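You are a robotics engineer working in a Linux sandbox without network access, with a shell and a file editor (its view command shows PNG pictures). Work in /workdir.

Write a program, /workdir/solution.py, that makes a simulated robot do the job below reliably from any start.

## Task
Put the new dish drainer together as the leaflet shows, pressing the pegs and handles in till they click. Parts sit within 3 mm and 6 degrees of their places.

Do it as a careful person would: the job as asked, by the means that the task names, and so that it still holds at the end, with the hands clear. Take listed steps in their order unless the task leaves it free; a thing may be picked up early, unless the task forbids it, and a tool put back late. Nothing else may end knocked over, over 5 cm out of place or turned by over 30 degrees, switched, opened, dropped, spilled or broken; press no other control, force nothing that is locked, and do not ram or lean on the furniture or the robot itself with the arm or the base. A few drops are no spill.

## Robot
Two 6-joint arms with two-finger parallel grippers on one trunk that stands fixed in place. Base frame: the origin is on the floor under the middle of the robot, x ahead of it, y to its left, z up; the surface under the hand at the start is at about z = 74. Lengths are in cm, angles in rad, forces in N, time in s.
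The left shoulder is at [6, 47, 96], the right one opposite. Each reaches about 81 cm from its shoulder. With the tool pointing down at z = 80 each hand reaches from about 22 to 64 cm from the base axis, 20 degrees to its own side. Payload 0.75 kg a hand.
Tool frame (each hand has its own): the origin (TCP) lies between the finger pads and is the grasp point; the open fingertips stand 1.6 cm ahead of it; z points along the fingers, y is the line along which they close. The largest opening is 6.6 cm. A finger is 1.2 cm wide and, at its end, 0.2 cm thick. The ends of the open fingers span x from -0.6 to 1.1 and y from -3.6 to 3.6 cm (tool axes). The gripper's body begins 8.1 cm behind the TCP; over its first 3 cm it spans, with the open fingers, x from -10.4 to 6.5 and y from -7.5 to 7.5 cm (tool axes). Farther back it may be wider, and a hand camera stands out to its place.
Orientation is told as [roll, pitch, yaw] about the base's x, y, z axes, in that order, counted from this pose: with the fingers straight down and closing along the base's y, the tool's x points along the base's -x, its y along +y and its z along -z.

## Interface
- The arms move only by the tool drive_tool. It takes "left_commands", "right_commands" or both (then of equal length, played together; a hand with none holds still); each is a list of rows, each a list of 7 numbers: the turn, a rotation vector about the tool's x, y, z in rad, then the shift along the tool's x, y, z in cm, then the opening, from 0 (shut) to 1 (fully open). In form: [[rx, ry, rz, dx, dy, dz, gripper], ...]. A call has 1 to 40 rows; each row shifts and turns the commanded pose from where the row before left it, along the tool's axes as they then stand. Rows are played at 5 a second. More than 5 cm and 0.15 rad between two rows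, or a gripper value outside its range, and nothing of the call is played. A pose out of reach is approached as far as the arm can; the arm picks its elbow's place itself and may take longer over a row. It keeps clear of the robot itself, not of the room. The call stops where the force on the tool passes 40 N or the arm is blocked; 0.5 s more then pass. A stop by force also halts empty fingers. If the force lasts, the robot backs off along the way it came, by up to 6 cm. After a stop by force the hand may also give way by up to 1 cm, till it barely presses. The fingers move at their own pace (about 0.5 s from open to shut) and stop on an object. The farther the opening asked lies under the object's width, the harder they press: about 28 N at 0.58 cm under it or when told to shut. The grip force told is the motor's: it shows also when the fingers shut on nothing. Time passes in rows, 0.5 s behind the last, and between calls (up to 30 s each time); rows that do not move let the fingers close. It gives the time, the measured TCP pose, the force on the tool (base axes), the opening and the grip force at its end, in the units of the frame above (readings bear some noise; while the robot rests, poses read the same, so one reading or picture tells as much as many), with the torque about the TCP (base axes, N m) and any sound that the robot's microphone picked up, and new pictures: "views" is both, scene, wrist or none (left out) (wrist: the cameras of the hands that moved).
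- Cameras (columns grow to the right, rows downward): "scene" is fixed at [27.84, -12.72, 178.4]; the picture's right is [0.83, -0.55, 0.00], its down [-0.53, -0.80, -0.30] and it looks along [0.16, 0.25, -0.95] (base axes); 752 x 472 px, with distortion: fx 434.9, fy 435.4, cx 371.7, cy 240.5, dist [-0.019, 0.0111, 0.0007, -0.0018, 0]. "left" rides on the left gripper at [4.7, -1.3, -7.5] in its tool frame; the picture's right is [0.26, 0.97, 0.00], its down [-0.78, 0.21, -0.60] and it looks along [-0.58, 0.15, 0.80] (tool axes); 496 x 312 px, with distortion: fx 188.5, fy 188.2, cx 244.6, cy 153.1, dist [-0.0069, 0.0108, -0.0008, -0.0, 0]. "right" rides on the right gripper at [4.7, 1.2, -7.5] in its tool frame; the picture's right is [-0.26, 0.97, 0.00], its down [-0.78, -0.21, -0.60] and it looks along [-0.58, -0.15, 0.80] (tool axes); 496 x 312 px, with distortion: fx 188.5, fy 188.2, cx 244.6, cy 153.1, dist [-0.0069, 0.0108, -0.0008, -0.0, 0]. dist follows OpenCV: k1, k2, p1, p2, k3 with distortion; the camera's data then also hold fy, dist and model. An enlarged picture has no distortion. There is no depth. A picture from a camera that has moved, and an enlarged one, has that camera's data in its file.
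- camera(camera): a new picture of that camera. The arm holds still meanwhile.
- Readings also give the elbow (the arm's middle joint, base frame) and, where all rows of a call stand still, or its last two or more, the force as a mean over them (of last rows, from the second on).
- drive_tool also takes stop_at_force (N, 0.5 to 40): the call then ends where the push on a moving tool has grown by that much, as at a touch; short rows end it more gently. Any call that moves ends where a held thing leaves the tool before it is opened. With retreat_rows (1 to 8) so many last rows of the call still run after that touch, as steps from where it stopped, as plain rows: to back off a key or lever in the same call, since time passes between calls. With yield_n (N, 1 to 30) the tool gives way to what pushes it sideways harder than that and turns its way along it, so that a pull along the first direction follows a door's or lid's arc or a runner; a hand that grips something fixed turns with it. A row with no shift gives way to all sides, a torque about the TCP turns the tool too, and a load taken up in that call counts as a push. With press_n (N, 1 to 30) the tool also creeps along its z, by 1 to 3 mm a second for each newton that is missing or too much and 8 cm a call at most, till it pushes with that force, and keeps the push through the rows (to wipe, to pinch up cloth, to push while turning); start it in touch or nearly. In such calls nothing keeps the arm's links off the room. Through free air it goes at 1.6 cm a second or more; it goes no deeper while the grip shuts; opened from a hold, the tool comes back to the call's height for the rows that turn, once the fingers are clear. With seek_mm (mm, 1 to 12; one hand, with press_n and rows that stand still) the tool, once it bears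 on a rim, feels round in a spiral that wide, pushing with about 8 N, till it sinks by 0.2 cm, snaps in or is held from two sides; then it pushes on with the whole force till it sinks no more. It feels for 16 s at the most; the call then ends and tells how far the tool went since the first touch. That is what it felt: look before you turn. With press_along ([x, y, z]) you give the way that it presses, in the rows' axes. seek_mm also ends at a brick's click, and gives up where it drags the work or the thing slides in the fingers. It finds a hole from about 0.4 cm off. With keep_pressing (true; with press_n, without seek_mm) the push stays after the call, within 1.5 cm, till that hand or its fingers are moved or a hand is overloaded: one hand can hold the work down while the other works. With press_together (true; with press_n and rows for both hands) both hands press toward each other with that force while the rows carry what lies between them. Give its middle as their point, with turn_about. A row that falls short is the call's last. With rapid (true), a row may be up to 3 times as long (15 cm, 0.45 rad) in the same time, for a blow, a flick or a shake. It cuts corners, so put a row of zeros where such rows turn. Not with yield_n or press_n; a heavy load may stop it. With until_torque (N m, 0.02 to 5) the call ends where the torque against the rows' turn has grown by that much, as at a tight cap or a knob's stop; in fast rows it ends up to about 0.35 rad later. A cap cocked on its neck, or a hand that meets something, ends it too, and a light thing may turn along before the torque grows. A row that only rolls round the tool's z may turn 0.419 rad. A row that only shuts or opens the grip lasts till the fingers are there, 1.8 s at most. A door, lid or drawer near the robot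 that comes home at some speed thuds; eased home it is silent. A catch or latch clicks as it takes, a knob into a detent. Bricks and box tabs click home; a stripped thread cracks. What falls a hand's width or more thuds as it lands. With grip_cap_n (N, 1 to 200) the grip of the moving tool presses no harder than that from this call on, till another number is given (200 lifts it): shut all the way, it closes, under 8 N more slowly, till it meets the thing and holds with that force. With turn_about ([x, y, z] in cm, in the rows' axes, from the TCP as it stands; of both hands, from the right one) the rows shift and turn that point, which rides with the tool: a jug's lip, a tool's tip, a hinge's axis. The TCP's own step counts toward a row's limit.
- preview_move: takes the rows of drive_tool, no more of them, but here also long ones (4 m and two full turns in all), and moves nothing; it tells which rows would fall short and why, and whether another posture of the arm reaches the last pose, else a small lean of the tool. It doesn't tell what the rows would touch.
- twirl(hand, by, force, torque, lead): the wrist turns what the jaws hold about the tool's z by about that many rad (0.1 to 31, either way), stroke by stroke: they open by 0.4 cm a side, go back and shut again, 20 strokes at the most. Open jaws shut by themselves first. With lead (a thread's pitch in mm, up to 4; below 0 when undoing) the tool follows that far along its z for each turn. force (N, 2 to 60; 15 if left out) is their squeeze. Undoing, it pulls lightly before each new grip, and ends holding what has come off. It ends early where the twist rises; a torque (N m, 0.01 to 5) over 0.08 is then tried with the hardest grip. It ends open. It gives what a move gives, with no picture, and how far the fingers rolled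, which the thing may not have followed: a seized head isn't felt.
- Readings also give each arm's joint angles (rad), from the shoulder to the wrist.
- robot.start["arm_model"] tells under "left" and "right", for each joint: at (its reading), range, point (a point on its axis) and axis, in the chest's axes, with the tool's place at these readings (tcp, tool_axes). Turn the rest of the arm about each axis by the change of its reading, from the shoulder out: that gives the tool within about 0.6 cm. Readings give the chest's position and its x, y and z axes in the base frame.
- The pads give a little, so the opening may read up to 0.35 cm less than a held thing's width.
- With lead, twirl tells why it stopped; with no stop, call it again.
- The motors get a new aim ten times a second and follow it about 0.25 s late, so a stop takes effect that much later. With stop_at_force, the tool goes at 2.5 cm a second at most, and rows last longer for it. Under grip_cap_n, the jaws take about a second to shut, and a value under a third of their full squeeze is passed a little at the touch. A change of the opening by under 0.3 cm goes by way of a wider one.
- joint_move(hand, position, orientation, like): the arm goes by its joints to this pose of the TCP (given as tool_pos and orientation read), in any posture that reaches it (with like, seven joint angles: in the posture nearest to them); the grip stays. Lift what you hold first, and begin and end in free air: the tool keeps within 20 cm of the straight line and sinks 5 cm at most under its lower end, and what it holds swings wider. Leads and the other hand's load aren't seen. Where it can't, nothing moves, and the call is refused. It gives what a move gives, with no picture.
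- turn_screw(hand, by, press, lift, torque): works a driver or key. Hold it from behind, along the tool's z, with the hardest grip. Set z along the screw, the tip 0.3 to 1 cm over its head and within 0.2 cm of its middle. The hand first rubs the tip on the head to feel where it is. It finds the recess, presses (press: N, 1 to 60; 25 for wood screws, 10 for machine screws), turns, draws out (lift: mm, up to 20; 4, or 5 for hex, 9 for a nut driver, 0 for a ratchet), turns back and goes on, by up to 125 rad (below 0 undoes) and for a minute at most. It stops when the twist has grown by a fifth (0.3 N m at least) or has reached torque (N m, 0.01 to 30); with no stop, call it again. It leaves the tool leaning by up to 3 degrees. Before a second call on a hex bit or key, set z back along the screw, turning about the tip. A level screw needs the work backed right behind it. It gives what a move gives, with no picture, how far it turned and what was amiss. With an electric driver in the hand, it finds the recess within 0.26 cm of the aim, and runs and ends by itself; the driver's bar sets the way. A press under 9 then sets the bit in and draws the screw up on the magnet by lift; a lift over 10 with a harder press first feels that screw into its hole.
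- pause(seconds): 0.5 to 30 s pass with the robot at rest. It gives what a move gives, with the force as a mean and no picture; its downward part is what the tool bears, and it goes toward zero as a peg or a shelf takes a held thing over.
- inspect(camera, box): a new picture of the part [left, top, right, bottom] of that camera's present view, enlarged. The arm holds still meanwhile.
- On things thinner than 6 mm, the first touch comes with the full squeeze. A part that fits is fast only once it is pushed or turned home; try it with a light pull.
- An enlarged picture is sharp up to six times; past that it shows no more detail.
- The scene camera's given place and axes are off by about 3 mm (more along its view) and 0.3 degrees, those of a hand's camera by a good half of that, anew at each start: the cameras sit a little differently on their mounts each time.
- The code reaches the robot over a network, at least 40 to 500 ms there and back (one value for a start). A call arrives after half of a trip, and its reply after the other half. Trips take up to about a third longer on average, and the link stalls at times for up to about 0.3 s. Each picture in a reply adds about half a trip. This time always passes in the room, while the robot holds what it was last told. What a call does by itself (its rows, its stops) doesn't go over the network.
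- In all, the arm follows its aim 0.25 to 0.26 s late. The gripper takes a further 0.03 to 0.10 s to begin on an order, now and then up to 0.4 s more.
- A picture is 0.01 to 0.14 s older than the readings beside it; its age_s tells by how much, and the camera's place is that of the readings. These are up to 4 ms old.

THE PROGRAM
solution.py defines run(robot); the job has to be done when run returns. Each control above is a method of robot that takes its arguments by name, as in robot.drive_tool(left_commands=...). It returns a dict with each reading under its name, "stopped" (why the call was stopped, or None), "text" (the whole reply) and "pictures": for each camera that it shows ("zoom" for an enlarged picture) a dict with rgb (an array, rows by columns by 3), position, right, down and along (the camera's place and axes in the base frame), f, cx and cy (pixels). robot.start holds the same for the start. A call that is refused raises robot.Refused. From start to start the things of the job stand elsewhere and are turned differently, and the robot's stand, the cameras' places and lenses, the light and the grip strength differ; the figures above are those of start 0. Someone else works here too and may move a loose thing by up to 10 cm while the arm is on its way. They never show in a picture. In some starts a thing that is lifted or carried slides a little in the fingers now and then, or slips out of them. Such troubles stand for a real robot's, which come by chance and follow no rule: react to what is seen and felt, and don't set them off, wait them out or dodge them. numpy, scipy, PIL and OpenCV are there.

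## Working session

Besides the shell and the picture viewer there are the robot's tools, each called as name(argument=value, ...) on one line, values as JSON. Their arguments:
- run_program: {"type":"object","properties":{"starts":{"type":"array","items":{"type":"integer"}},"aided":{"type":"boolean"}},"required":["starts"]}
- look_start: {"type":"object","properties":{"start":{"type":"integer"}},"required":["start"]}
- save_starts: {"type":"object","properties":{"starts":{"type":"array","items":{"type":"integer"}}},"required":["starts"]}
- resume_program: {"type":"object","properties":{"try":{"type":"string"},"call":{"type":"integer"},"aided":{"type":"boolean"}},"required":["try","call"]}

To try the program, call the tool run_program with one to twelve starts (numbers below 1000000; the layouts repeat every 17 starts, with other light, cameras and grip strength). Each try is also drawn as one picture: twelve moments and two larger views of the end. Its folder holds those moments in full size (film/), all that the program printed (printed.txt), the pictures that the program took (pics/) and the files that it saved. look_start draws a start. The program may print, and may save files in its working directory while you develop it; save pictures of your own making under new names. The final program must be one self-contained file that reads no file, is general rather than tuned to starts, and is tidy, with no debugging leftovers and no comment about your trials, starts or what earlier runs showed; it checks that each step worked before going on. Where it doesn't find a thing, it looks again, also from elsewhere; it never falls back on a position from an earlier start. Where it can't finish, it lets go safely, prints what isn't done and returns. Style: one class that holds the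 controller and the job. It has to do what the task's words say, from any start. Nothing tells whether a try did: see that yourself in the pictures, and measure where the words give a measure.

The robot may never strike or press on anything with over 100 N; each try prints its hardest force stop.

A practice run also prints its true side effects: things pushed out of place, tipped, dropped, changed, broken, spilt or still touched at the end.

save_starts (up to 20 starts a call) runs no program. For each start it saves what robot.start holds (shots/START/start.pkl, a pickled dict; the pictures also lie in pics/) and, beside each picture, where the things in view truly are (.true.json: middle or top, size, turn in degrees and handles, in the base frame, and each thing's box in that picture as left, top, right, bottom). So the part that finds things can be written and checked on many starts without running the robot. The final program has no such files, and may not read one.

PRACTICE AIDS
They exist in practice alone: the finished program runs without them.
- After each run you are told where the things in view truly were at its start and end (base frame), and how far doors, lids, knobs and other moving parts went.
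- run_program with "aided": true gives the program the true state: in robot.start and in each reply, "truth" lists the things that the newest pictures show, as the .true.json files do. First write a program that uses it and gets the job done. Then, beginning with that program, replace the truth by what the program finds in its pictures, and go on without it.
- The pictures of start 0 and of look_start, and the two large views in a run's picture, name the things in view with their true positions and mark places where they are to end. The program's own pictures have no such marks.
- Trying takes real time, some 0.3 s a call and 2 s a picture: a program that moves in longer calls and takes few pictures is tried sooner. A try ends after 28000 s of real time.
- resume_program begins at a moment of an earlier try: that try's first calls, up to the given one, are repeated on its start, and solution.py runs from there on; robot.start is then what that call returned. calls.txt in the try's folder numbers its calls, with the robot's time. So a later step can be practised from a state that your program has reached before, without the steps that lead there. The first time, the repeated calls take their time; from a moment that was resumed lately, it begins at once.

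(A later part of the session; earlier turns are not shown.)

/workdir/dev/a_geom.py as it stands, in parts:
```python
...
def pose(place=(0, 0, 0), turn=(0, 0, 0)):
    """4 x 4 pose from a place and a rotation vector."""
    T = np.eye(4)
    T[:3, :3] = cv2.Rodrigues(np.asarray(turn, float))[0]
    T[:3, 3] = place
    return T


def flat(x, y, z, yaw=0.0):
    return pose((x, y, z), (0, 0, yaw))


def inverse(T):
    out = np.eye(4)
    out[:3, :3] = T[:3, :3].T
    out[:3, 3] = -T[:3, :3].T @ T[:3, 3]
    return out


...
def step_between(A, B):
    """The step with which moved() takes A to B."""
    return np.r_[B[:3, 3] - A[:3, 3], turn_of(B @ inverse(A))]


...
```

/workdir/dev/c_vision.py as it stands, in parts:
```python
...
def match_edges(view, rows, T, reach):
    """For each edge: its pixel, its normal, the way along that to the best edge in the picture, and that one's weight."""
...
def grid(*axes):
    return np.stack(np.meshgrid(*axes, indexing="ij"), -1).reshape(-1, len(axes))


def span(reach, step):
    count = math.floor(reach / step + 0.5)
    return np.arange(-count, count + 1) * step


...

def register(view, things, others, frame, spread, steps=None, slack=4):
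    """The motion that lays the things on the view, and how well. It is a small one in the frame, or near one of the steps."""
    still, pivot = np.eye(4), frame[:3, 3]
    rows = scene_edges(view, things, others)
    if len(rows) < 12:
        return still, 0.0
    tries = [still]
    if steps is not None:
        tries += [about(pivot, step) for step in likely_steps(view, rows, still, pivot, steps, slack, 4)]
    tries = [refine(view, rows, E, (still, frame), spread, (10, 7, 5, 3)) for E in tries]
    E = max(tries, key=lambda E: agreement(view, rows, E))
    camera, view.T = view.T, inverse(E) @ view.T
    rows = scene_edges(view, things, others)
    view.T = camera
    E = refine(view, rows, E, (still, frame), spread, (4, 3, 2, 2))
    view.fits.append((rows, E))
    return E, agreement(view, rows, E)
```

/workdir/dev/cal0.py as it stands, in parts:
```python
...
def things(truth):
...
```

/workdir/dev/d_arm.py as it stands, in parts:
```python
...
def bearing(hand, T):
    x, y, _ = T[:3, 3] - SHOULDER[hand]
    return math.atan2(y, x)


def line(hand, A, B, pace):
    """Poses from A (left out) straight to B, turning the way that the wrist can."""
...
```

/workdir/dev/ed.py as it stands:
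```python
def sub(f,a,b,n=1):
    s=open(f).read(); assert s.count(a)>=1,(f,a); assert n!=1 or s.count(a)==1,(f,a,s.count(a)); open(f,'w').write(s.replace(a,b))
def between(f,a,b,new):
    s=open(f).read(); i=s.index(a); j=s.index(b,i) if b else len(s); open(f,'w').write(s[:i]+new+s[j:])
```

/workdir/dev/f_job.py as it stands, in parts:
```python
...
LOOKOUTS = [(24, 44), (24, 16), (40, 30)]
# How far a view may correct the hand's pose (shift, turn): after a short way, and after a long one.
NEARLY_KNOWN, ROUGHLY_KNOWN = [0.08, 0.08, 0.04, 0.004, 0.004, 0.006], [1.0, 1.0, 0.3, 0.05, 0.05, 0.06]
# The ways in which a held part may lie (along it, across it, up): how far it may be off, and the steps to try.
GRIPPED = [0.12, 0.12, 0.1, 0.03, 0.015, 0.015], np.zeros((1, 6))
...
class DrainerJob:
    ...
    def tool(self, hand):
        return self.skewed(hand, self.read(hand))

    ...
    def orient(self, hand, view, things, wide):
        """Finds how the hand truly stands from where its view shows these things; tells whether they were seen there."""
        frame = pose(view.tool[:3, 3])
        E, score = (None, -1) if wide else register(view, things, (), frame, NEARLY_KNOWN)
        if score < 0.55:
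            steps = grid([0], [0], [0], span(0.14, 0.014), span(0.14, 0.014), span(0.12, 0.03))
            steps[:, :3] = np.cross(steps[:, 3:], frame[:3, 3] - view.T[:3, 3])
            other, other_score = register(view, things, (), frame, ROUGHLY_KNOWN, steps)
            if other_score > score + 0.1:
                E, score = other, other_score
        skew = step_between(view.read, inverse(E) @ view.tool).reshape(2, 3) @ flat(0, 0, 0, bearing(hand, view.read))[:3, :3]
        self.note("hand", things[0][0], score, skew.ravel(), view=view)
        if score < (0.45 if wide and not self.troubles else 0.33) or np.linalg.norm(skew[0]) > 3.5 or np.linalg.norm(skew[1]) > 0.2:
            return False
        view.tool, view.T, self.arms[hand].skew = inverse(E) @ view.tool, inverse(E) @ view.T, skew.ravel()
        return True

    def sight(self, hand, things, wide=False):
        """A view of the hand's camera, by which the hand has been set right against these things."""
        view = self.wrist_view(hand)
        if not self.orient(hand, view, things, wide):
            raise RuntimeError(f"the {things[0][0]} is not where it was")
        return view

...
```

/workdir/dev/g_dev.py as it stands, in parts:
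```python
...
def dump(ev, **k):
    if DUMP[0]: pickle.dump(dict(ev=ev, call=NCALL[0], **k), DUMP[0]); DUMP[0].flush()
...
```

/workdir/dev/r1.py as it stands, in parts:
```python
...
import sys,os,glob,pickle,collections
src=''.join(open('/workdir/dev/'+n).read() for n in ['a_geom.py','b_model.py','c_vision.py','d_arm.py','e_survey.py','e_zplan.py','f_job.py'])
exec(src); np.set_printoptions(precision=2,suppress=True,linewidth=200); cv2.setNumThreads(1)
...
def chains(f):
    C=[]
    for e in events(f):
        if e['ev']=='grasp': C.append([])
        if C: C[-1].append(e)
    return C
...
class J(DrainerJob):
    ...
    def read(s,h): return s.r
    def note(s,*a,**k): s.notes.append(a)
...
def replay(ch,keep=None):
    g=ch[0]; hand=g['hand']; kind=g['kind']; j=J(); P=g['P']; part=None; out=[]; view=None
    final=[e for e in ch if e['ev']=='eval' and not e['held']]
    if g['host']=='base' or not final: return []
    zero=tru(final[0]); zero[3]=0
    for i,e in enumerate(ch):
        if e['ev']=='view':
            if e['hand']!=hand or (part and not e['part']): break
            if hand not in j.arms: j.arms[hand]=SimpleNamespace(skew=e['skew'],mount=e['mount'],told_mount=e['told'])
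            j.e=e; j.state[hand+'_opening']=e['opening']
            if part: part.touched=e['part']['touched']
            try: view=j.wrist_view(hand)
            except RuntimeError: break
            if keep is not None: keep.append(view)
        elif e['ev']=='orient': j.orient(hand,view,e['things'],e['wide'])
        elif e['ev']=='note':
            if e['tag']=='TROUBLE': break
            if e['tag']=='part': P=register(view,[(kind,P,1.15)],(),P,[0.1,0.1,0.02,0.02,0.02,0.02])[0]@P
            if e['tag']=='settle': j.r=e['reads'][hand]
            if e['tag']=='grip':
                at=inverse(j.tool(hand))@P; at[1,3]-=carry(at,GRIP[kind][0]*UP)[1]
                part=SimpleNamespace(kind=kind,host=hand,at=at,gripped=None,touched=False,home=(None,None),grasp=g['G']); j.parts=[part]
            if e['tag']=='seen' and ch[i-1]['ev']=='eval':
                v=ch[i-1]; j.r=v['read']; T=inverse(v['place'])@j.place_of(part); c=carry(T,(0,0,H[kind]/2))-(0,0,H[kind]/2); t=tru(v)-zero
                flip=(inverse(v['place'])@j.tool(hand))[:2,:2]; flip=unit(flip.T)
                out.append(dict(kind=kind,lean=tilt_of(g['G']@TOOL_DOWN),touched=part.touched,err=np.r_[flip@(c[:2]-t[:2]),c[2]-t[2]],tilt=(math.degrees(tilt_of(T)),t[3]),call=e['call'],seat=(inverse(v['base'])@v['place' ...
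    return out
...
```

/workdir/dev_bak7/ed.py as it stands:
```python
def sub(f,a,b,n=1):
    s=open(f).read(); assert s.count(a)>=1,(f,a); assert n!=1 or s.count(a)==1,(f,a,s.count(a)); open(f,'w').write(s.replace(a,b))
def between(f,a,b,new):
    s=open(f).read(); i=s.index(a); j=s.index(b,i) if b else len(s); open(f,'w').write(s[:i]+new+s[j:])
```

View /workdir/a.png

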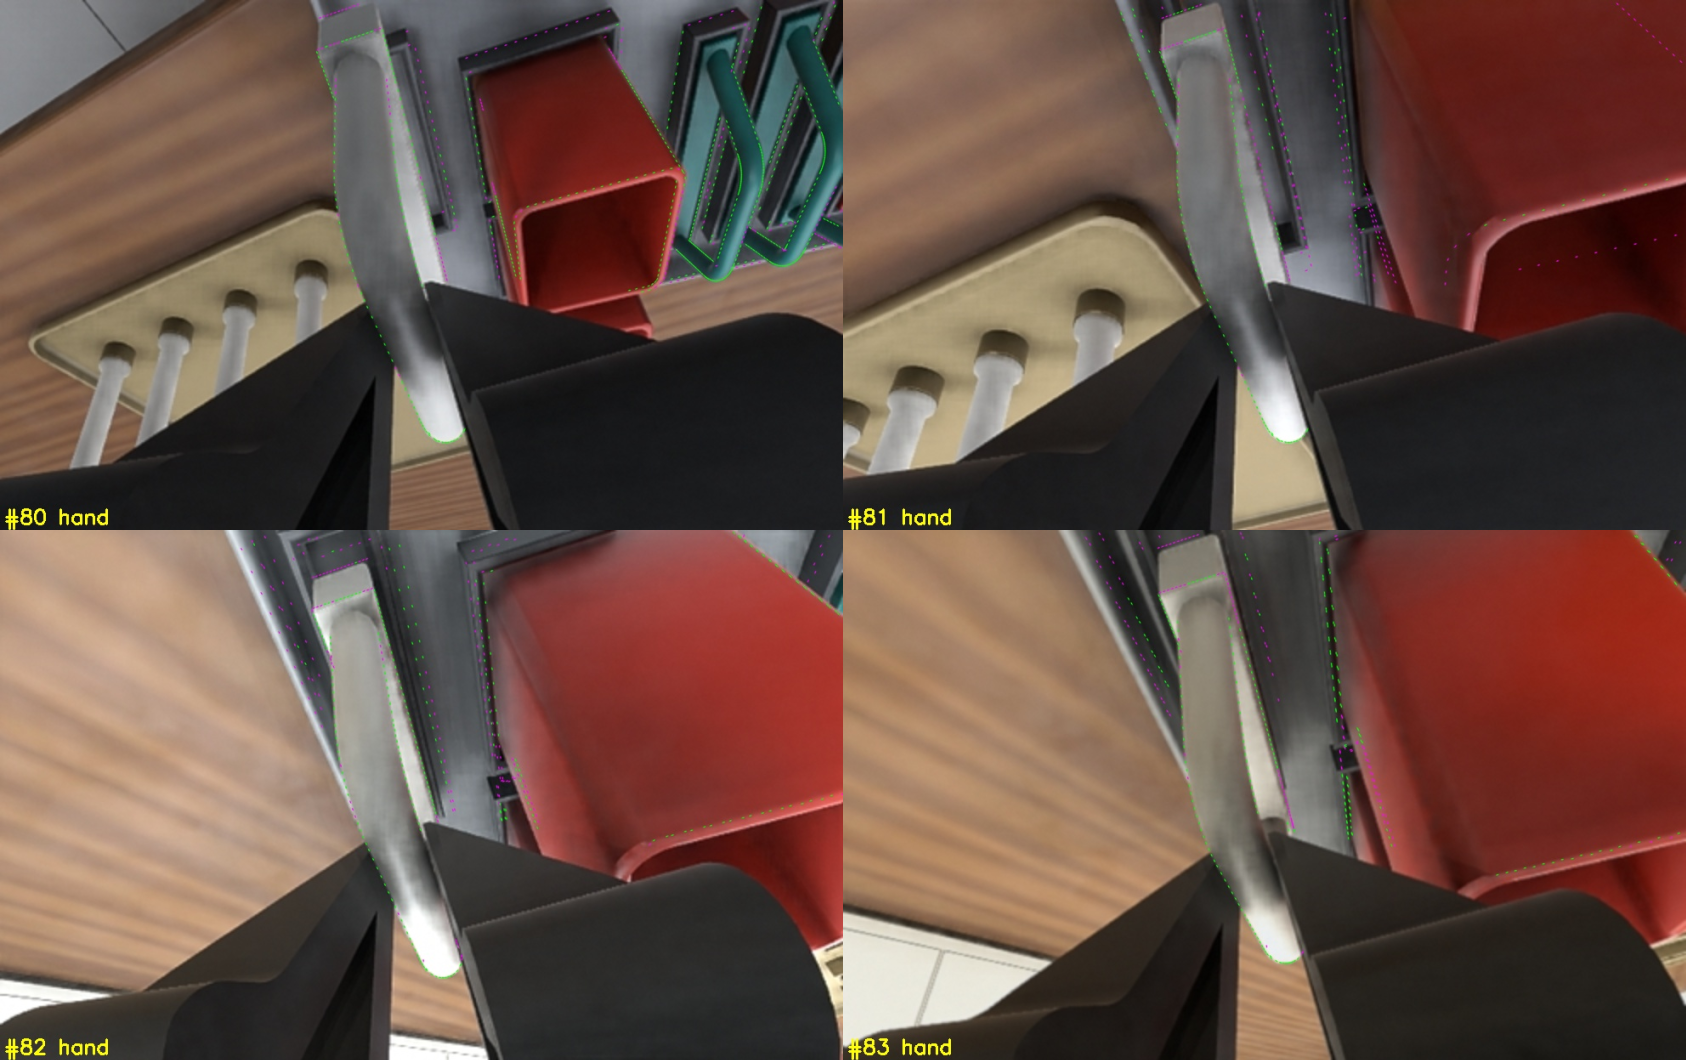

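```bash
cd /workdir/dev; cat >> r1.py <<'E'
    L=[r for r in R if r['kind']=='handle' and r['seat'][0]>0]
    if L: E=np.array([r['err'] for r in L]); print('handle at cups',len(L),E.mean(0),E.std(0),np.abs(E).max(0))
E
time python r1.py '03[01]*' handle 0.33 2>&1 | cut -c1-150 | tail -50
```

```text
handle free    lean<.3 20 mean [ 0.1  -0.01 -0.11] sd [0.09 0.07 0.07] max [0.29 0.15 0.23] tilt rms 1.4
handle free    lean>.3 31 mean [0.2  0.05 0.04] sd [0.43 0.14 0.18] max [1.98 0.35 0.63] tilt rms 1.2
handle touched lean<.3 38 mean [ 0.1   0.01 -0.12] sd [0.09 0.11 0.1 ] max [0.35 0.38 0.39] tilt rms 0.8
handle touched lean>.3 52 mean [0.37 0.11 0.1 ] sd [0.57 0.13 0.28] max [2.07 0.39 0.61] tilt rms 1.7
030_start47 271 handle [15.2 -0. ] 0.20 True [ 0.35 -0.38 -0.2 ] [0.94 1.  ]
030_start52 275 handle [15.2  0. ] 0.20 True [ 0.26 -0.13 -0.39] [0.28 1.  ]
030_start52 320 handle [-15.2   0. ] 0.36 True [0.4 0.  0.1] [0.5 3. ]
031_start38 292 handle [15.2 -0. ] 0.36 False [ 1.42  0.23 -0.08] [0.52 1.  ]
031_start38 294 handle [15.2 -0. ] 0.36 False [ 1.98  0.35 -0.25] [2.59 2.  ]
031_start38 298 handle [15.2 -0. ] 0.36 True [ 2.07  0.31 -0.29] [2.02 5.  ]
031_start38 305 handle [15.2 -0. ] 0.36 True [ 2.04  0.39 -0.31] [0.18 4.  ]
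031_start38 309 handle [15.2 -0. ] 0.36 True [ 2.02  0.31 -0.37] [1.98 5.  ]
031_start38 315 handle [15.2 -0. ] 0.36 True [ 2.06  0.31 -0.28] [0.37 4.  ]
031_start38 318 handle [15.2 -0. ] 0.36 True [ 2.03  0.31 -0.33] [0.63 5.  ]
031_start63 255 handle [15.2  0. ] 0.36 False [ 0.34 -0.21  0.03] [0.14 1.  ]
031_start66 369 handle [-15.2   0. ] 0.36 False [0.51 0.28 0.63] [0.46 2.  ]
031_start66 373 handle [-15.2   0. ] 0.36 False [0.57 0.17 0.6 ] [0.24 1.  ]
031_start66 377 handle [-15.2   0. ] 0.36 True [0.48 0.21 0.61] [0.42 1.  ]
031_start66 383 handle [-15.2   0. ] 0.36 True [0.43 0.24 0.57] [0.29 1.  ]
031_start66 386 handle [-15.2   0. ] 0.36 True [0.45 0.17 0.56] [0.37 2.  ]
031_start66 391 handle [-15.2   0. ] 0.36 True [0.37 0.31 0.5 ] [0.05 2.  ]
031_start66 395 handle [-15.2   0. ] 0.36 True [0.34 0.19 0.53] [0.24 2.  ]
031_start66 401 handle [-15.2   0. ] 0.36 True [0.4  0.12 0.55] [0.35 2.  ]
031_start66 405 handle [-15.2   0. ] 0.36 True [0.33 0.16 0.5 ] [2.15 4.  ]
031_start66 413 handle [-15.2   0. ] 0.36 True [0.4  0.13 0.47] [2.22 4.  ]
031_start66 418 handle [-15.2   0. ] 0.36 True [0.41 0.17 0.46] [1.81 3.  ]
031_start66 422 handle [-15.2   0. ] 0.36 True [0.34 0.12 0.43] [3.49 5.  ]
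031_start66 424 handle [-15.2   0. ] 0.36 True [0.37 0.24 0.44] [5.1 7. ]
031_start66 426 handle [-15.2   0. ] 0.36 True [0.35 0.15 0.45] [6.59 9.  ]
031_start66 428 handle [-15.2   0. ] 0.36 True [0.33 0.15 0.45] [ 6.65 10.  ]
031_start66 430 handle [-15.2   0. ] 0.36 True [0.29 0.2  0.46] [6.87 9.  ]
031_start66 432 handle [-15.2   0. ] 0.36 True [0.37 0.12 0.49] [ 7.01 10.  ]
handle at cups 64 [ 0.31  0.   -0.12] [0.59 0.14 0.12] [2.07 0.39 0.39]
real	1m48.048s
user	3m22.372s
sys	0m2.235s
```

```bash
cd /workdir/dev; python - <<'E'
from ed import *
f='f_job.py'
between(f,'# How far a view may correct the hand','# The ways in which a held part','''# How far a view may correct the hand's pose, the turns of the camera to try and their slack: after a long way, after a short one, and to rule out a near miss.
ROUGHLY_KNOWN = [1.0, 1.0, 0.3, 0.05, 0.05, 0.06], grid(span(0.14, 0.014), span(0.14, 0.014), span(0.12, 0.03)), 4
NEARLY_KNOWN = [0.08, 0.08, 0.04, 0.004, 0.004, 0.006], np.zeros((1, 3)), 2
FAIRLY_KNOWN = [0.3, 0.3, 0.15, 0.012, 0.012, 0.02], grid(span(0.042, 0.007), span(0.042, 0.007), span(0.03, 0.015)), 2
MARGIN=0.07
''')
between(f,'''        frame = pose(view.tool[:3, 3])
        E, score = (None, -1)''','    def sight(','''        told, best = (view.tool, view.T), -1
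        for spread, turns, slack in (ROUGHLY_KNOWN if wide else NEARLY_KNOWN, FAIRLY_KNOWN):
            steps = np.hstack([np.cross(turns, view.tool[:3, 3] - view.T[:3, 3]), turns])
            E, score = register(view, things, (), pose(view.tool[:3, 3]), spread, steps, slack)
            if score > best + MARGIN:
                view.tool, view.T, best = inverse(E) @ view.tool, inverse(E) @ view.T, score
        skew = step_between(view.read, view.tool).reshape(2, 3) @ flat(0, 0, 0, bearing(hand, view.read))[:3, :3]
        self.note("hand", things[0][0], best, skew.ravel(), view=view)
        if best < (0.45 if wide and not self.troubles else 0.33) or np.linalg.norm(skew[0]) > 3.5 or np.linalg.norm(skew[1]) > 0.2:
            view.tool, view.T = told
            return False
        self.arms[hand].skew = skew.ravel()
        return True

''')
sub('c_vision.py','''    if steps is not None:
        tries +=''','''    if len(steps) > 1:
        tries +=''')
sub('c_vision.py','spread, steps=None, slack=4','spread, steps=(), slack=4')
sub('r1.py',"if g['host']=='base' or not final: return []","if g['host']=='base' or not final or final[0]['t']['tilt']>4: return []")
E
time python r1.py '03[01]*' handle 0.3 2>&1 | cut -c1-150 | tail -50
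```

```text
handle free    lean<.3 20 mean [ 0.11 -0.02 -0.03] sd [0.11 0.12 0.14] max [0.29 0.31 0.33] tilt rms 1.2
handle free    lean>.3 29 mean [ 0.09 -0.    0.04] sd [0.15 0.15 0.1 ] max [0.38 0.32 0.25] tilt rms 1.0
handle touched lean<.3 38 mean [ 0.12  0.03 -0.05] sd [0.12 0.12 0.12] max [0.46 0.37 0.33] tilt rms 0.8
handle touched lean>.3 37 mean [0.11 0.05 0.  ] sd [0.13 0.12 0.11] max [0.35 0.27 0.27] tilt rms 0.9
030_start41 290 handle [15.2  0. ] 0.20 True [0.34 0.04 0.  ] [2.79 1.  ]
030_start43 344 handle [15.2  0. ] 0.36 False [ 0.22 -0.32  0.06] [1.95 3.  ]
030_start43 348 handle [15.2  0. ] 0.36 True [ 0.35 -0.27  0.27] [0.82 2.  ]
030_start47 271 handle [15.2 -0. ] 0.20 True [ 0.42 -0.36 -0.07] [0.73 1.  ]
030_start48 318 handle [15.2 -0. ] 0.20 False [0.16 0.05 0.33] [0.43 1.  ]
030_start48 321 handle [15.2 -0. ] 0.20 True [0.16 0.14 0.33] [1.9 1. ]
030_start52 269 handle [15.2  0. ] 0.20 False [ 0.29 -0.31  0.21] [0.88 1.  ]
030_start52 273 handle [15.2  0. ] 0.20 True [ 0.26 -0.37  0.16] [0.8 1. ]
030_start52 275 handle [15.2  0. ] 0.20 True [0.46 0.16 0.21] [1.59 1.  ]
030_start52 320 handle [-15.2   0. ] 0.36 True [ 0.32 -0.03 -0.03] [0.73 3.  ]
031_start38 292 handle [15.2 -0. ] 0.36 False [ 0.35 -0.22  0.25] [0.17 1.  ]
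031_start38 298 handle [15.2 -0. ] 0.36 True [0.35 0.19 0.15] [4.51 5.  ]
031_start63 255 handle [15.2  0. ] 0.36 False [ 0.38 -0.27  0.12] [1.37 1.  ]
handle at cups 64 [ 0.14 -0.03  0.01] [0.13 0.15 0.14] [0.46 0.37 0.33]
real	2m7.898s
user	4m0.225s
sys	0m2.150s
```

```bash
cd /workdir/dev; cat > /tmp/V1.py <<'E'
_se=scene_edges
def scene_edges(view,things,others=()):
    if things[0][0]=='base' and view.T[2,3]<92.5: return _se(view,[t for t in things if t[0]!='cup'],[t for t in things if t[0]=='cup'])
    return _se(view,things,others)
E
cat > /tmp/V2.py <<'E'
_se=scene_edges
def scene_edges(view,things,others=()):
    r=_se(view,things,others)
    return r[np.linalg.norm(r[:,:3]-view.T[:3,3],axis=1)>10.5] if things[0][0]=='base' else r
E
for v in V1 V2; do echo $v; SET="$(cat /tmp/$v.py)" python r1.py '03[01]*' handle | cut -c1-150; done; echo M; SET="MARGIN=0.3" python r1.py '03[01]*' handle;  echo V1M; SET="$(cat /tmp/V1.py)
MARGIN=0.3" python r1.py '03[01]*' handle
```

```text
V1
handle free    lean<.3 20 mean [ 0.13 -0.02  0.03] sd [0.14 0.15 0.14] max [0.51 0.37 0.33] tilt rms 1.1
handle free    lean>.3 29 mean [0.08 0.02 0.02] sd [0.13 0.16 0.1 ] max [0.3  0.42 0.22] tilt rms 0.9
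handle touched lean<.3 38 mean [0.19 0.06 0.01] sd [0.19 0.1  0.14] max [0.67 0.37 0.33] tilt rms 0.8
handle touched lean>.3 37 mean [ 0.11  0.04 -0.01] sd [0.14 0.13 0.11] max [0.57 0.35 0.26] tilt rms 0.9
handle at cups 64 [0.19 0.   0.05] [0.18 0.16 0.14] [0.67 0.42 0.33]
V2
handle free    lean<.3 20 mean [0.1  0.02 0.03] sd [0.12 0.1  0.12] max [0.44 0.3  0.24] tilt rms 1.1
handle free    lean>.3 29 mean [0.09 0.02 0.03] sd [0.15 0.16 0.1 ] max [0.4  0.41 0.22] tilt rms 1.0
handle touched lean<.3 38 mean [0.12 0.01 0.01] sd [0.13 0.14 0.1 ] max [0.46 0.39 0.23] tilt rms 0.8
handle touched lean>.3 37 mean [ 0.12  0.05 -0.  ] sd [0.14 0.11 0.1 ] max [0.58 0.28 0.26] tilt rms 0.9
handle at cups 64 [ 0.15 -0.01  0.06] [0.14 0.16 0.11] [0.58 0.41 0.26]
M
handle free    lean<.3 20 mean [0.12 0.04 0.07] sd [0.1  0.12 0.13] max [0.28 0.38 0.33] tilt rms 1.1
handle free    lean>.3 29 mean [0.09 0.04 0.05] sd [0.15 0.13 0.09] max [0.39 0.34 0.22] tilt rms 1.0
handle touched lean<.3 38 mean [0.17 0.04 0.06] sd [0.1  0.12 0.12] max [0.52 0.28 0.33] tilt rms 0.8
handle touched lean>.3 37 mean [0.14 0.06 0.03] sd [0.13 0.11 0.09] max [0.4  0.29 0.28] tilt rms 0.9
handle at cups 64 [0.18 0.03 0.11] [0.11 0.14 0.1 ] [0.52 0.38 0.33]
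V1M
handle free    lean<.3 20 mean [0.12 0.07 0.08] sd [0.11 0.1  0.11] max [0.26 0.38 0.33] tilt rms 1.1
handle free    lean>.3 29 mean [0.08 0.05 0.06] sd [0.16 0.13 0.1 ] max [0.37 0.33 0.24] tilt rms 1.0
handle touched lean<.3 38 mean [0.17 0.06 0.08] sd [0.13 0.1  0.11] max [0.51 0.28 0.33] tilt rms 0.8
handle touched lean>.3 37 mean [0.14 0.07 0.03] sd [0.13 0.11 0.1 ] max [0.4  0.29 0.32] tilt rms 0.9
handle at cups 64 [0.18 0.06 0.13] [0.13 0.13 0.09] [0.51 0.38 0.33]
```

```bash
cd /workdir/dev; cat > v4.py <<'E'
import sys; A=sys.argv[1:]; sys.argv=sys.argv[:1]; __name__='x'
exec(open('r1.py').read())
def draw(view,things,box=None,k=3):
    im=(255*(np.clip(view.rgb,0,255)/255)**0.6).astype(np.uint8)[:,:,::-1]
    im=cv2.resize(im,None,fx=k,fy=k,interpolation=cv2.INTER_CUBIC)
    rows=scene_edges(view,things); px,n,way,w=match_edges(view,rows,np.eye(4),2.5)
    for p,nn,aa,b in zip(px,n,way,w):
        q=(p+0.5)*k-0.5
        c=(0,255,0) if b>0.2 and abs(aa)<1.2 else (255,0,255)
        cv2.circle(im,tuple(np.rint(q*8).astype(int)),10,c,-1,cv2.LINE_AA,3); cv2.line(im,tuple(np.rint(q*8).astype(int)),tuple(np.rint((q+4*nn)*8).astype(int)),c,1,cv2.LINE_AA,3)
    return im
run,call=A[0],int(A[1])
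for ch in chains('/workdir/runs/%s/dump.pkl'%run):
    if ch[0]['call']<call<=ch[-1]['call']:
        keep=[]; R=replay(ch,keep); V=[e for e in ch if e['ev']=='view']
        for r in R:
            print(r['call'],r['err'])
            for n in r['notes']:
                if n[0]=='hand': print('   ',n[1],'%.2f'%n[2],n[3][:3],np.degrees(n[3][3:]))
        i=[e['call'] for e in V].index(call); th=[e for e in ch if e['ev']=='orient' and e['call']==call][0]['things']
        cv2.imwrite('/workdir/a.png',draw(keep[i],th))
E
SET="MARGIN=0.3" python v4.py 030_start48 318
```

```text
318 [0.16 0.05 0.33]
    peg_tray 0.80 [ 0.43 -0.33 -0.01] [-3.03  0.48  0.41]
    peg_tray 0.80 [ 0.49 -0.24  0.02] [-2.86  0.35  0.78]
    base 0.65 [ 0.42 -0.79  0.24] [-3.45  0.43  0.65]
    base 0.40 [ 0.47 -0.77  0.23] [-3.34  0.38  0.56]
    base 0.43 [ 0.5  -0.76  0.22] [-3.28  0.35  0.58]
321 [0.16 0.14 0.33]
    base 0.51 [ 0.52 -0.75  0.23] [-3.26  0.33  0.64]
323 [0.15 0.04 0.3 ]
    base 0.53 [ 0.51 -0.77  0.22] [-3.25  0.35  0.51]
```

View /workdir/a.png

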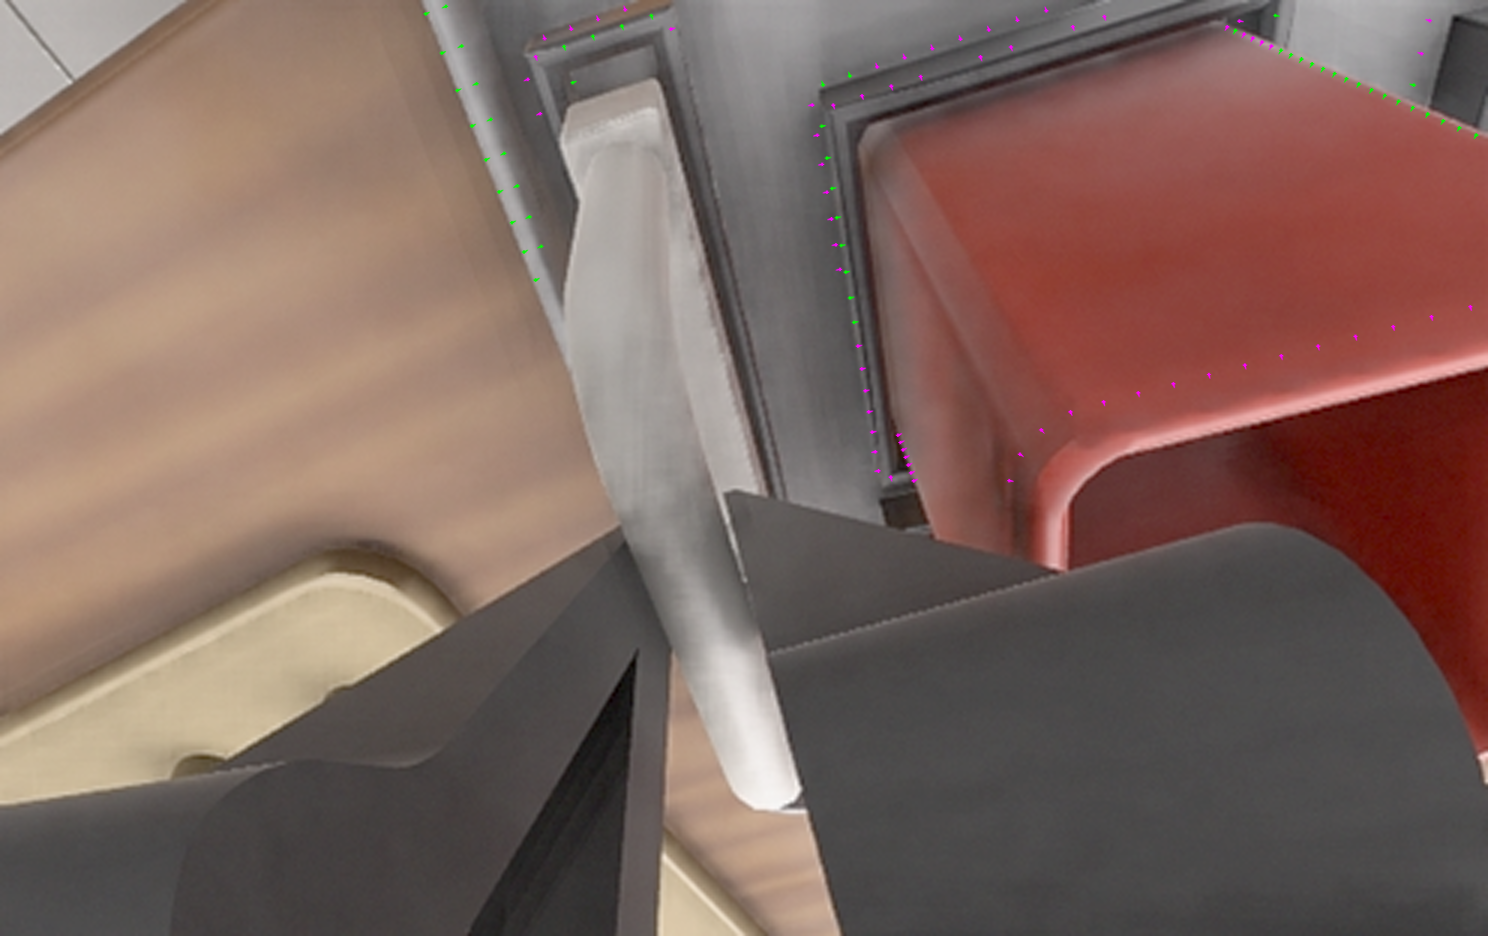

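```bash
cd /workdir/dev; python - <<'E'
from ed import *
f='f_job.py'
between(f,'# How far a view may correct the hand','# The ways in which a held part','''# How far a view may correct the hand's pose (shift, turn): after a long way, after a short one, and to rule out a near miss.
ROUGHLY_KNOWN = [1.0, 1.0, 0.3, 0.05, 0.05, 0.06]
NEARLY_KNOWN = [0.08, 0.08, 0.04, 0.004, 0.004, 0.006]
FAIRLY_KNOWN = [0.25, 0.25, 0.25, 0.012, 0.012, 0.02]
MARGIN=0.07; SLACK=3
''')
between(f,'''        told, best = (view.tool''','''            if score > best + MARGIN''','''        told, best = (view.tool, view.T), -1
        turns = grid(span(0.14, 0.014), span(0.14, 0.014), span(0.12, 0.03))
        first = (ROUGHLY_KNOWN, np.hstack([np.cross(turns, view.tool[:3, 3] - view.T[:3, 3]), turns]), 4) if wide else (NEARLY_KNOWN,)
        for search in (first, (FAIRLY_KNOWN, np.random.default_rng(0).normal(size=(5000, 6)) * FAIRLY_KNOWN, SLACK)):
            E, score = register(view, things, (), pose(view.tool[:3, 3]), *search)
''')
E
for s in "MARGIN=0.05" "MARGIN=0.05;SLACK=2" "MARGIN=0.05;ROUGHLY_KNOWN[2]=0.1" "MARGIN=0.0"; do echo $s; SET="$s" python r1.py '03[01]*' handle | cut -c1-150; done
```

```text
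MARGIN=0.05
handle free    lean<.3 20 mean [ 0.09 -0.   -0.1 ] sd [0.11 0.11 0.11] max [0.3  0.32 0.31] tilt rms 1.2
handle free    lean>.3 29 mean [ 0.08 -0.    0.02] sd [0.14 0.14 0.11] max [0.37 0.32 0.25] tilt rms 1.0
handle touched lean<.3 38 mean [ 0.09  0.01 -0.12] sd [0.1  0.12 0.14] max [0.34 0.38 0.69] tilt rms 0.8
handle touched lean>.3 37 mean [ 0.09  0.04 -0.03] sd [0.12 0.12 0.09] max [0.35 0.26 0.21] tilt rms 0.9
handle at cups 64 [ 0.11 -0.03 -0.07] [0.12 0.13 0.16] [0.37 0.38 0.69]
MARGIN=0.05;SLACK=2
handle free    lean<.3 20 mean [ 0.09 -0.01 -0.09] sd [0.11 0.11 0.15] max [0.31 0.25 0.31] tilt rms 1.2
handle free    lean>.3 29 mean [ 0.08 -0.    0.02] sd [0.14 0.14 0.11] max [0.37 0.32 0.24] tilt rms 1.0
handle touched lean<.3 38 mean [ 0.1   0.01 -0.11] sd [0.1  0.12 0.16] max [0.42 0.33 0.69] tilt rms 0.8
handle touched lean>.3 37 mean [ 0.11  0.02 -0.01] sd [0.14 0.14 0.12] max [0.57 0.27 0.36] tilt rms 0.9
handle at cups 64 [ 0.13 -0.05 -0.05] [0.13 0.14 0.19] [0.57 0.33 0.69]
MARGIN=0.05;ROUGHLY_KNOWN[2]=0.1
handle free    lean<.3 20 mean [ 0.08  0.01 -0.13] sd [0.09 0.07 0.08] max [0.22 0.13 0.31] tilt rms 1.2
handle free    lean>.3 29 mean [ 0.09 -0.01  0.04] sd [0.15 0.16 0.13] max [0.43 0.42 0.27] tilt rms 0.9
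handle touched lean<.3 38 mean [ 0.08  0.02 -0.14] sd [0.08 0.09 0.1 ] max [0.31 0.22 0.35] tilt rms 0.8
handle touched lean>.3 37 mean [ 0.12  0.02 -0.01] sd [0.15 0.14 0.1 ] max [0.73 0.31 0.19] tilt rms 0.9
handle at cups 64 [ 0.12 -0.03 -0.08] [0.14 0.13 0.15] [0.73 0.42 0.35]
MARGIN=0.0
handle free    lean<.3 20 mean [ 0.09 -0.02 -0.12] sd [0.13 0.13 0.13] max [0.44 0.35 0.32] tilt rms 1.2
handle free    lean>.3 29 mean [ 0.07  0.01 -0.03] sd [0.13 0.14 0.11] max [0.38 0.32 0.24] tilt rms 0.9
handle touched lean<.3 38 mean [ 0.09  0.03 -0.13] sd [0.12 0.09 0.14] max [0.49 0.24 0.71] tilt rms 0.9
handle touched lean>.3 37 mean [ 0.04  0.05 -0.11] sd [0.12 0.09 0.13] max [0.29 0.24 0.39] tilt rms 0.9
handle at cups 64 [ 0.1  -0.01 -0.1 ] [0.14 0.12 0.17] [0.49 0.35 0.71]
```

```bash
cd /workdir/dev; python - <<'E'
from ed import *
f='f_job.py'
sub(f,'MARGIN=0.07; SLACK=3\n','')
sub(f,'[1.0, 1.0, 0.3, 0.05, 0.05, 0.06]','[1.0, 1.0, 0.15, 0.05, 0.05, 0.06]')
sub(f,'FAIRLY_KNOWN, SLACK)','FAIRLY_KNOWN, 3)')
sub(f,'''            if score > best + MARGIN:
                view.tool, view.T, best = inverse(E) @ view.tool, inverse(E) @ view.T, score
''','''            if score > best + 0.05:
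                view.tool, view.T, best = inverse(E) @ view.tool, inverse(E) @ view.T, score
            if best > 0.72:
                break
''')
E
time timeout 575 python r1.py '030*' tall,low,cup,peg 0.33 | cut -c1-150
```

```text
tall free    lean<.3 37 mean [ 0.11  0.   -0.03] sd [0.11 0.07 0.05] max [0.34 0.18 0.15] tilt rms 0.6
tall free    lean>.3 3 mean [ 0.    0.01 -0.07] sd [0.04 0.05 0.02] max [0.05 0.07 0.08] tilt rms 0.7
tall touched lean<.3 74 mean [ 0.15 -0.03 -0.02] sd [0.15 0.08 0.1 ] max [0.68 0.26 0.33] tilt rms 1.7
tall touched lean>.3 5 mean [ 0.05 -0.   -0.08] sd [0.12 0.08 0.03] max [0.17 0.12 0.13] tilt rms 0.7
low free    lean<.3 35 mean [ 0.03  0.04 -0.05] sd [0.08 0.07 0.05] max [0.18 0.2  0.16] tilt rms 0.9
low free    lean>.3 2 mean [-0.01 -0.04 -0.1 ] sd [0.11 0.06 0.08] max [0.12 0.1  0.19] tilt rms 1.3
low touched lean<.3 63 mean [ 0.04  0.   -0.07] sd [0.1  0.07 0.08] max [0.49 0.19 0.25] tilt rms 1.2
low touched lean>.3 4 mean [ 0.03 -0.02 -0.09] sd [0.09 0.04 0.07] max [0.15 0.08 0.2 ] tilt rms 0.9
cup free    lean<.3 13 mean [ 0.02  0.   -0.11] sd [0.19 0.1  0.05] max [0.64 0.19 0.18] tilt rms 0.8
cup free    lean>.3 15 mean [-0.07  0.07 -0.12] sd [0.08 0.07 0.07] max [0.19 0.2  0.25] tilt rms 1.5
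cup touched lean<.3 15 mean [ 0.02  0.   -0.1 ] sd [0.15 0.07 0.14] max [0.34 0.17 0.41] tilt rms 1.8
cup touched lean>.3 11 mean [-0.02  0.04 -0.07] sd [0.18 0.08 0.08] max [0.45 0.2  0.19] tilt rms 1.9
peg free    lean<.3 36 mean [ 0.06  0.03 -0.  ] sd [0.09 0.06 0.06] max [0.23 0.12 0.12] tilt rms 1.0
peg free    lean>.3 10 mean [-0.   -0.08  0.01] sd [0.11 0.08 0.04] max [0.22 0.23 0.06] tilt rms 1.4
030_start41 60 tall [-11.8   4.2] 0.00 False [ 0.34 -0.18  0.08] [0.83 2.  ]
030_start41 63 tall [-11.8   4.2] 0.00 True [ 0.41 -0.06  0.07] [2.22 2.  ]
030_start43 260 cup [9.5 7.2] 0.36 True [0.45 0.11 0.1 ] [5.21 1.  ]
030_start47 181 low [-3.1  4.2] 0.12 True [ 0.49  0.05 -0.06] [8.15 0.  ]
030_start48 234 cup [9.5 7.2] 0.00 False [ 0.64  0.19 -0.03] [0.58 1.  ]
030_start48 258 cup [9.5 7.2] 0.00 True [0.34 0.05 0.03] [0.26 1.  ]
030_start48 299 cup [9.5 0.2] 0.00 True [-0.04 -0.05 -0.41] [0.5 1. ]
030_start51 83 tall [-11.8   4.2] 0.00 True [ 0.39 -0.14  0.12] [0.66 3.  ]
030_start51 89 tall [-11.8   4.2] 0.00 True [ 0.67 -0.19  0.29] [0.49 7.  ]
030_start51 95 tall [-11.8   4.2] 0.00 True [ 0.68 -0.18  0.33] [1. 7.]
030_start51 98 tall [-11.8   4.2] 0.00 True [ 0.58 -0.12  0.26] [1.83 8.  ]
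030_start51 100 tall [-11.8   4.2] 0.00 True [ 0.51 -0.14  0.26] [3.24 8.  ]
030_start51 104 tall [-11.8   4.2] 0.00 True [ 0.5  -0.09  0.24] [2.67 8.  ]
030_start51 107 tall [-11.8   4.2] 0.00 True [ 0.41 -0.13  0.2 ] [1.93 7.  ]
real	5m27.277s
user	9m49.761s
sys	0m2.960s
```

```bash
cd /workdir; python - <<'E'
import cv2,glob,numpy as np
I=[]
for r in ('031_start57','030_start45','029_start52'):
    f=sorted(glob.glob('runs/%s/film/*'%r)); print(f[-3:])
    s=sorted(glob.glob('runs/%s/pics/*zoom.png'%r)); print(len(s))
E
cat runs/031_start57/calls.txt | sed -n '14,22p'; grep -n "FIT\|TROUBLE\|survey cup\|ASIDE" runs/031_start57/log.txt | cut -c1-120 | head -40
```

```text
['runs/031_start57/film/09_636s.png', 'runs/031_start57/film/10_816s.png', 'runs/031_start57/film/11_942s.png']
129
['runs/030_start45/film/09_499s.png', 'runs/030_start45/film/10_594s.png', 'runs/030_start45/film/11_694s.png']
80
['runs/029_start52/film/09_360s.png', 'runs/029_start52/film/10_436s.png', 'runs/029_start52/film/11_505s.png']
53
14 49.5 s drive_tool
15 49.6 s inspect
16 53.8 s drive_tool
17 58.3 s drive_tool
18 58.4 s inspect
19 61.6 s drive_tool
20 64.6 s drive_tool
21 70.0 s drive_tool
22 70.2 s inspect
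6:12/6 survey cup 0.76 [ 64.43 -20.67  74.  ] 52.73 
7:12/7 survey cup 0.74 [29.16 -2.97 74.  ] 62.93 
10:12/7 ASIDE right 0.00 [29.16 -2.97] [ 44. -47.] 
19:62/19 TROUBLE the right arm was stopped: stopped in row 10 (right hand): the held thing left the tool; the commanded 
23:70/23 survey cup 0.76 [ 64.43 -20.67  74.  ] 52.75 
25:70/23 TROUBLE the cup has slipped out of the fingers 
29:70/25 survey cup 0.76 [ 64.43 -20.67  74.  ] 52.75 
37:124/35 survey cup 0.38 [ 44.08 -37.5   74.  ] 0.48 
49:175/50 survey cup 0.76 [ 64.43 -20.67  74.  ] 52.82 
57:225/60 survey cup 0.38 [ 44.09 -37.49  74.  ] 0.87 
60:225/60 FIT (tall -11.80 4.20 1.57) left 0.00 0.00 
99:305/91 FIT (tall -8.90 4.20 1.57) left 0.00 0.00 
132:350/118 FIT (tall -6.00 4.20 1.57) left 0.00 0.00 
173:404/149 FIT (low -3.10 4.20 1.57) left 0.44 0.12 
209:454/177 FIT (low -0.20 4.20 1.57) left 0.00 0.00 
241:502/203 FIT (low 2.70 4.20 1.57) left 0.01 0.00 
273:552/229 FIT (cup 9.50 7.20 0) right 1.09 0.50 
303:612/257 FIT (cup 9.50 0.20 0) right 0.14 0.20 
305:618/259 TROUBLE the cup is not where it was 
316:668/271 survey cup 0.37 [ 44.09 -37.48  74.  ] 0.74 
319:668/271 FIT (cup 9.50 0.20 0) right 0.38 0.36 
321:685/273 TROUBLE the cup is not where it was 
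332:737/285 survey cup 0.39 [ 44.09 -37.5   74.  ] 1.37 
335:737/285 FIT (cup 9.50 0.20 0) right 0.38 0.00 
337:750/287 TROUBLE the cup is not where it was 
348:801/299 survey cup 0.39 [ 44.1  -37.49  74.  ] 1.43 
351:801/299 FIT (cup 9.50 0.20 0) right 0.83 0.20 
353:816/301 TROUBLE the cup is not where it was 
364:865/313 survey cup 0.39 [ 44.1 -37.5  74. ] 1.36 
367:865/313 FIT (cup 9.50 0.20 0) right 1.00 0.50 
369:878/315 TROUBLE the cup is not where it was 
380:923/327 survey cup 0.39 [ 44.09 -37.49  74.  ] 1.32 
383:923/327 FIT (cup 9.50 0.20 0) right 1.08 0.36 
385:936/329 TROUBLE the cup is not where it was 
```

```bash
cd /workdir; python - <<'E'
import glob,re
for d in sorted(glob.glob('/workdir/runs/03*')):
    n=0; out=''; last=0
    for l in open(d+'/log.txt'):
        w=l.split()
        if len(w)<2: continue
        if w[1] in('FIT','ASIDE'): kind=w[2][1:] if w[1]=='FIT' else 'cup(aside)'
        if w[1]=='grip': n+=1; t0=int(w[0].split('/')[0]); last=0
        m=re.match(r'(\d+)/\d+ held (\S+) \[(\S+) (\S+) (\S+) \|[^\[]*$',l)
        if m and float(m[5])<last-0.22: out+=' [#%d %s +%ds %.2f]'%(n,kind,int(m[1])-t0,float(m[5])); last=float(m[5])
        if 'TROUBLE' in l and 'left the tool' in l: out+=' [#%d %s OUT]'%(n,kind)
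    print(d[-11:],out)
E
python - <<'E'
import cv2,numpy as np
I=[cv2.imread('/workdir/runs/%s'%f) for f in ('031_start57/v003.jpg','030_start45/v003.jpg')]
print([i.shape for i in I]); cv2.imwrite('/workdir/a.png',np.hstack([cv2.resize(i,None,fx=0.55,fy=0.55,interpolation=cv2.INTER_AREA) for i in I]))
E
```

```text
030_start38 
030_start41 
030_start42  [#8 cup +9s -0.41] [#9 handle +8s -0.83]
030_start43  [#7 low +7s -0.53] [#8 cup +18s -0.30] [#9 cup +9s -0.48] [#9 cup +17s -0.71] [#10 handle +8s -0.24] [#11 handle +7s -0.87]
030_start44  [#10 handle +11s -0.37]
030_start45  [#1 cup(aside) OUT]
030_start47 
030_start48  [#9 cup +7s -0.68]
030_start49 
030_start51  [#4 tall +22s -0.47] [#5 tall +8s -0.57] [#11 handle +9s -0.40]
030_start52  [#5 low +9s -0.37] [#7 cup +9s -1.40] [#10 handle +10s -0.47]
030_start56  [#5 low +9s -0.60] [#6 low +9s -0.35]
031_start38 
031_start57  [#1 cup(aside) OUT] [#4 tall +8s -0.48]
031_start58  [#12 peg +16s -0.23]
031_start59 
031_start60 
031_start61  [#5 low +9s -0.24]
031_start62 
031_start63 
031_start64 
031_start65 
031_start66  [#2 tall +7s -0.55] [#3 tall +7s -0.27] [#5 low +8s -0.66] [#7 cup +11s -0.49] [#8 cup +8s -0.58]
031_start67 
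[(944, 1504, 3), (944, 1504, 3)]
```

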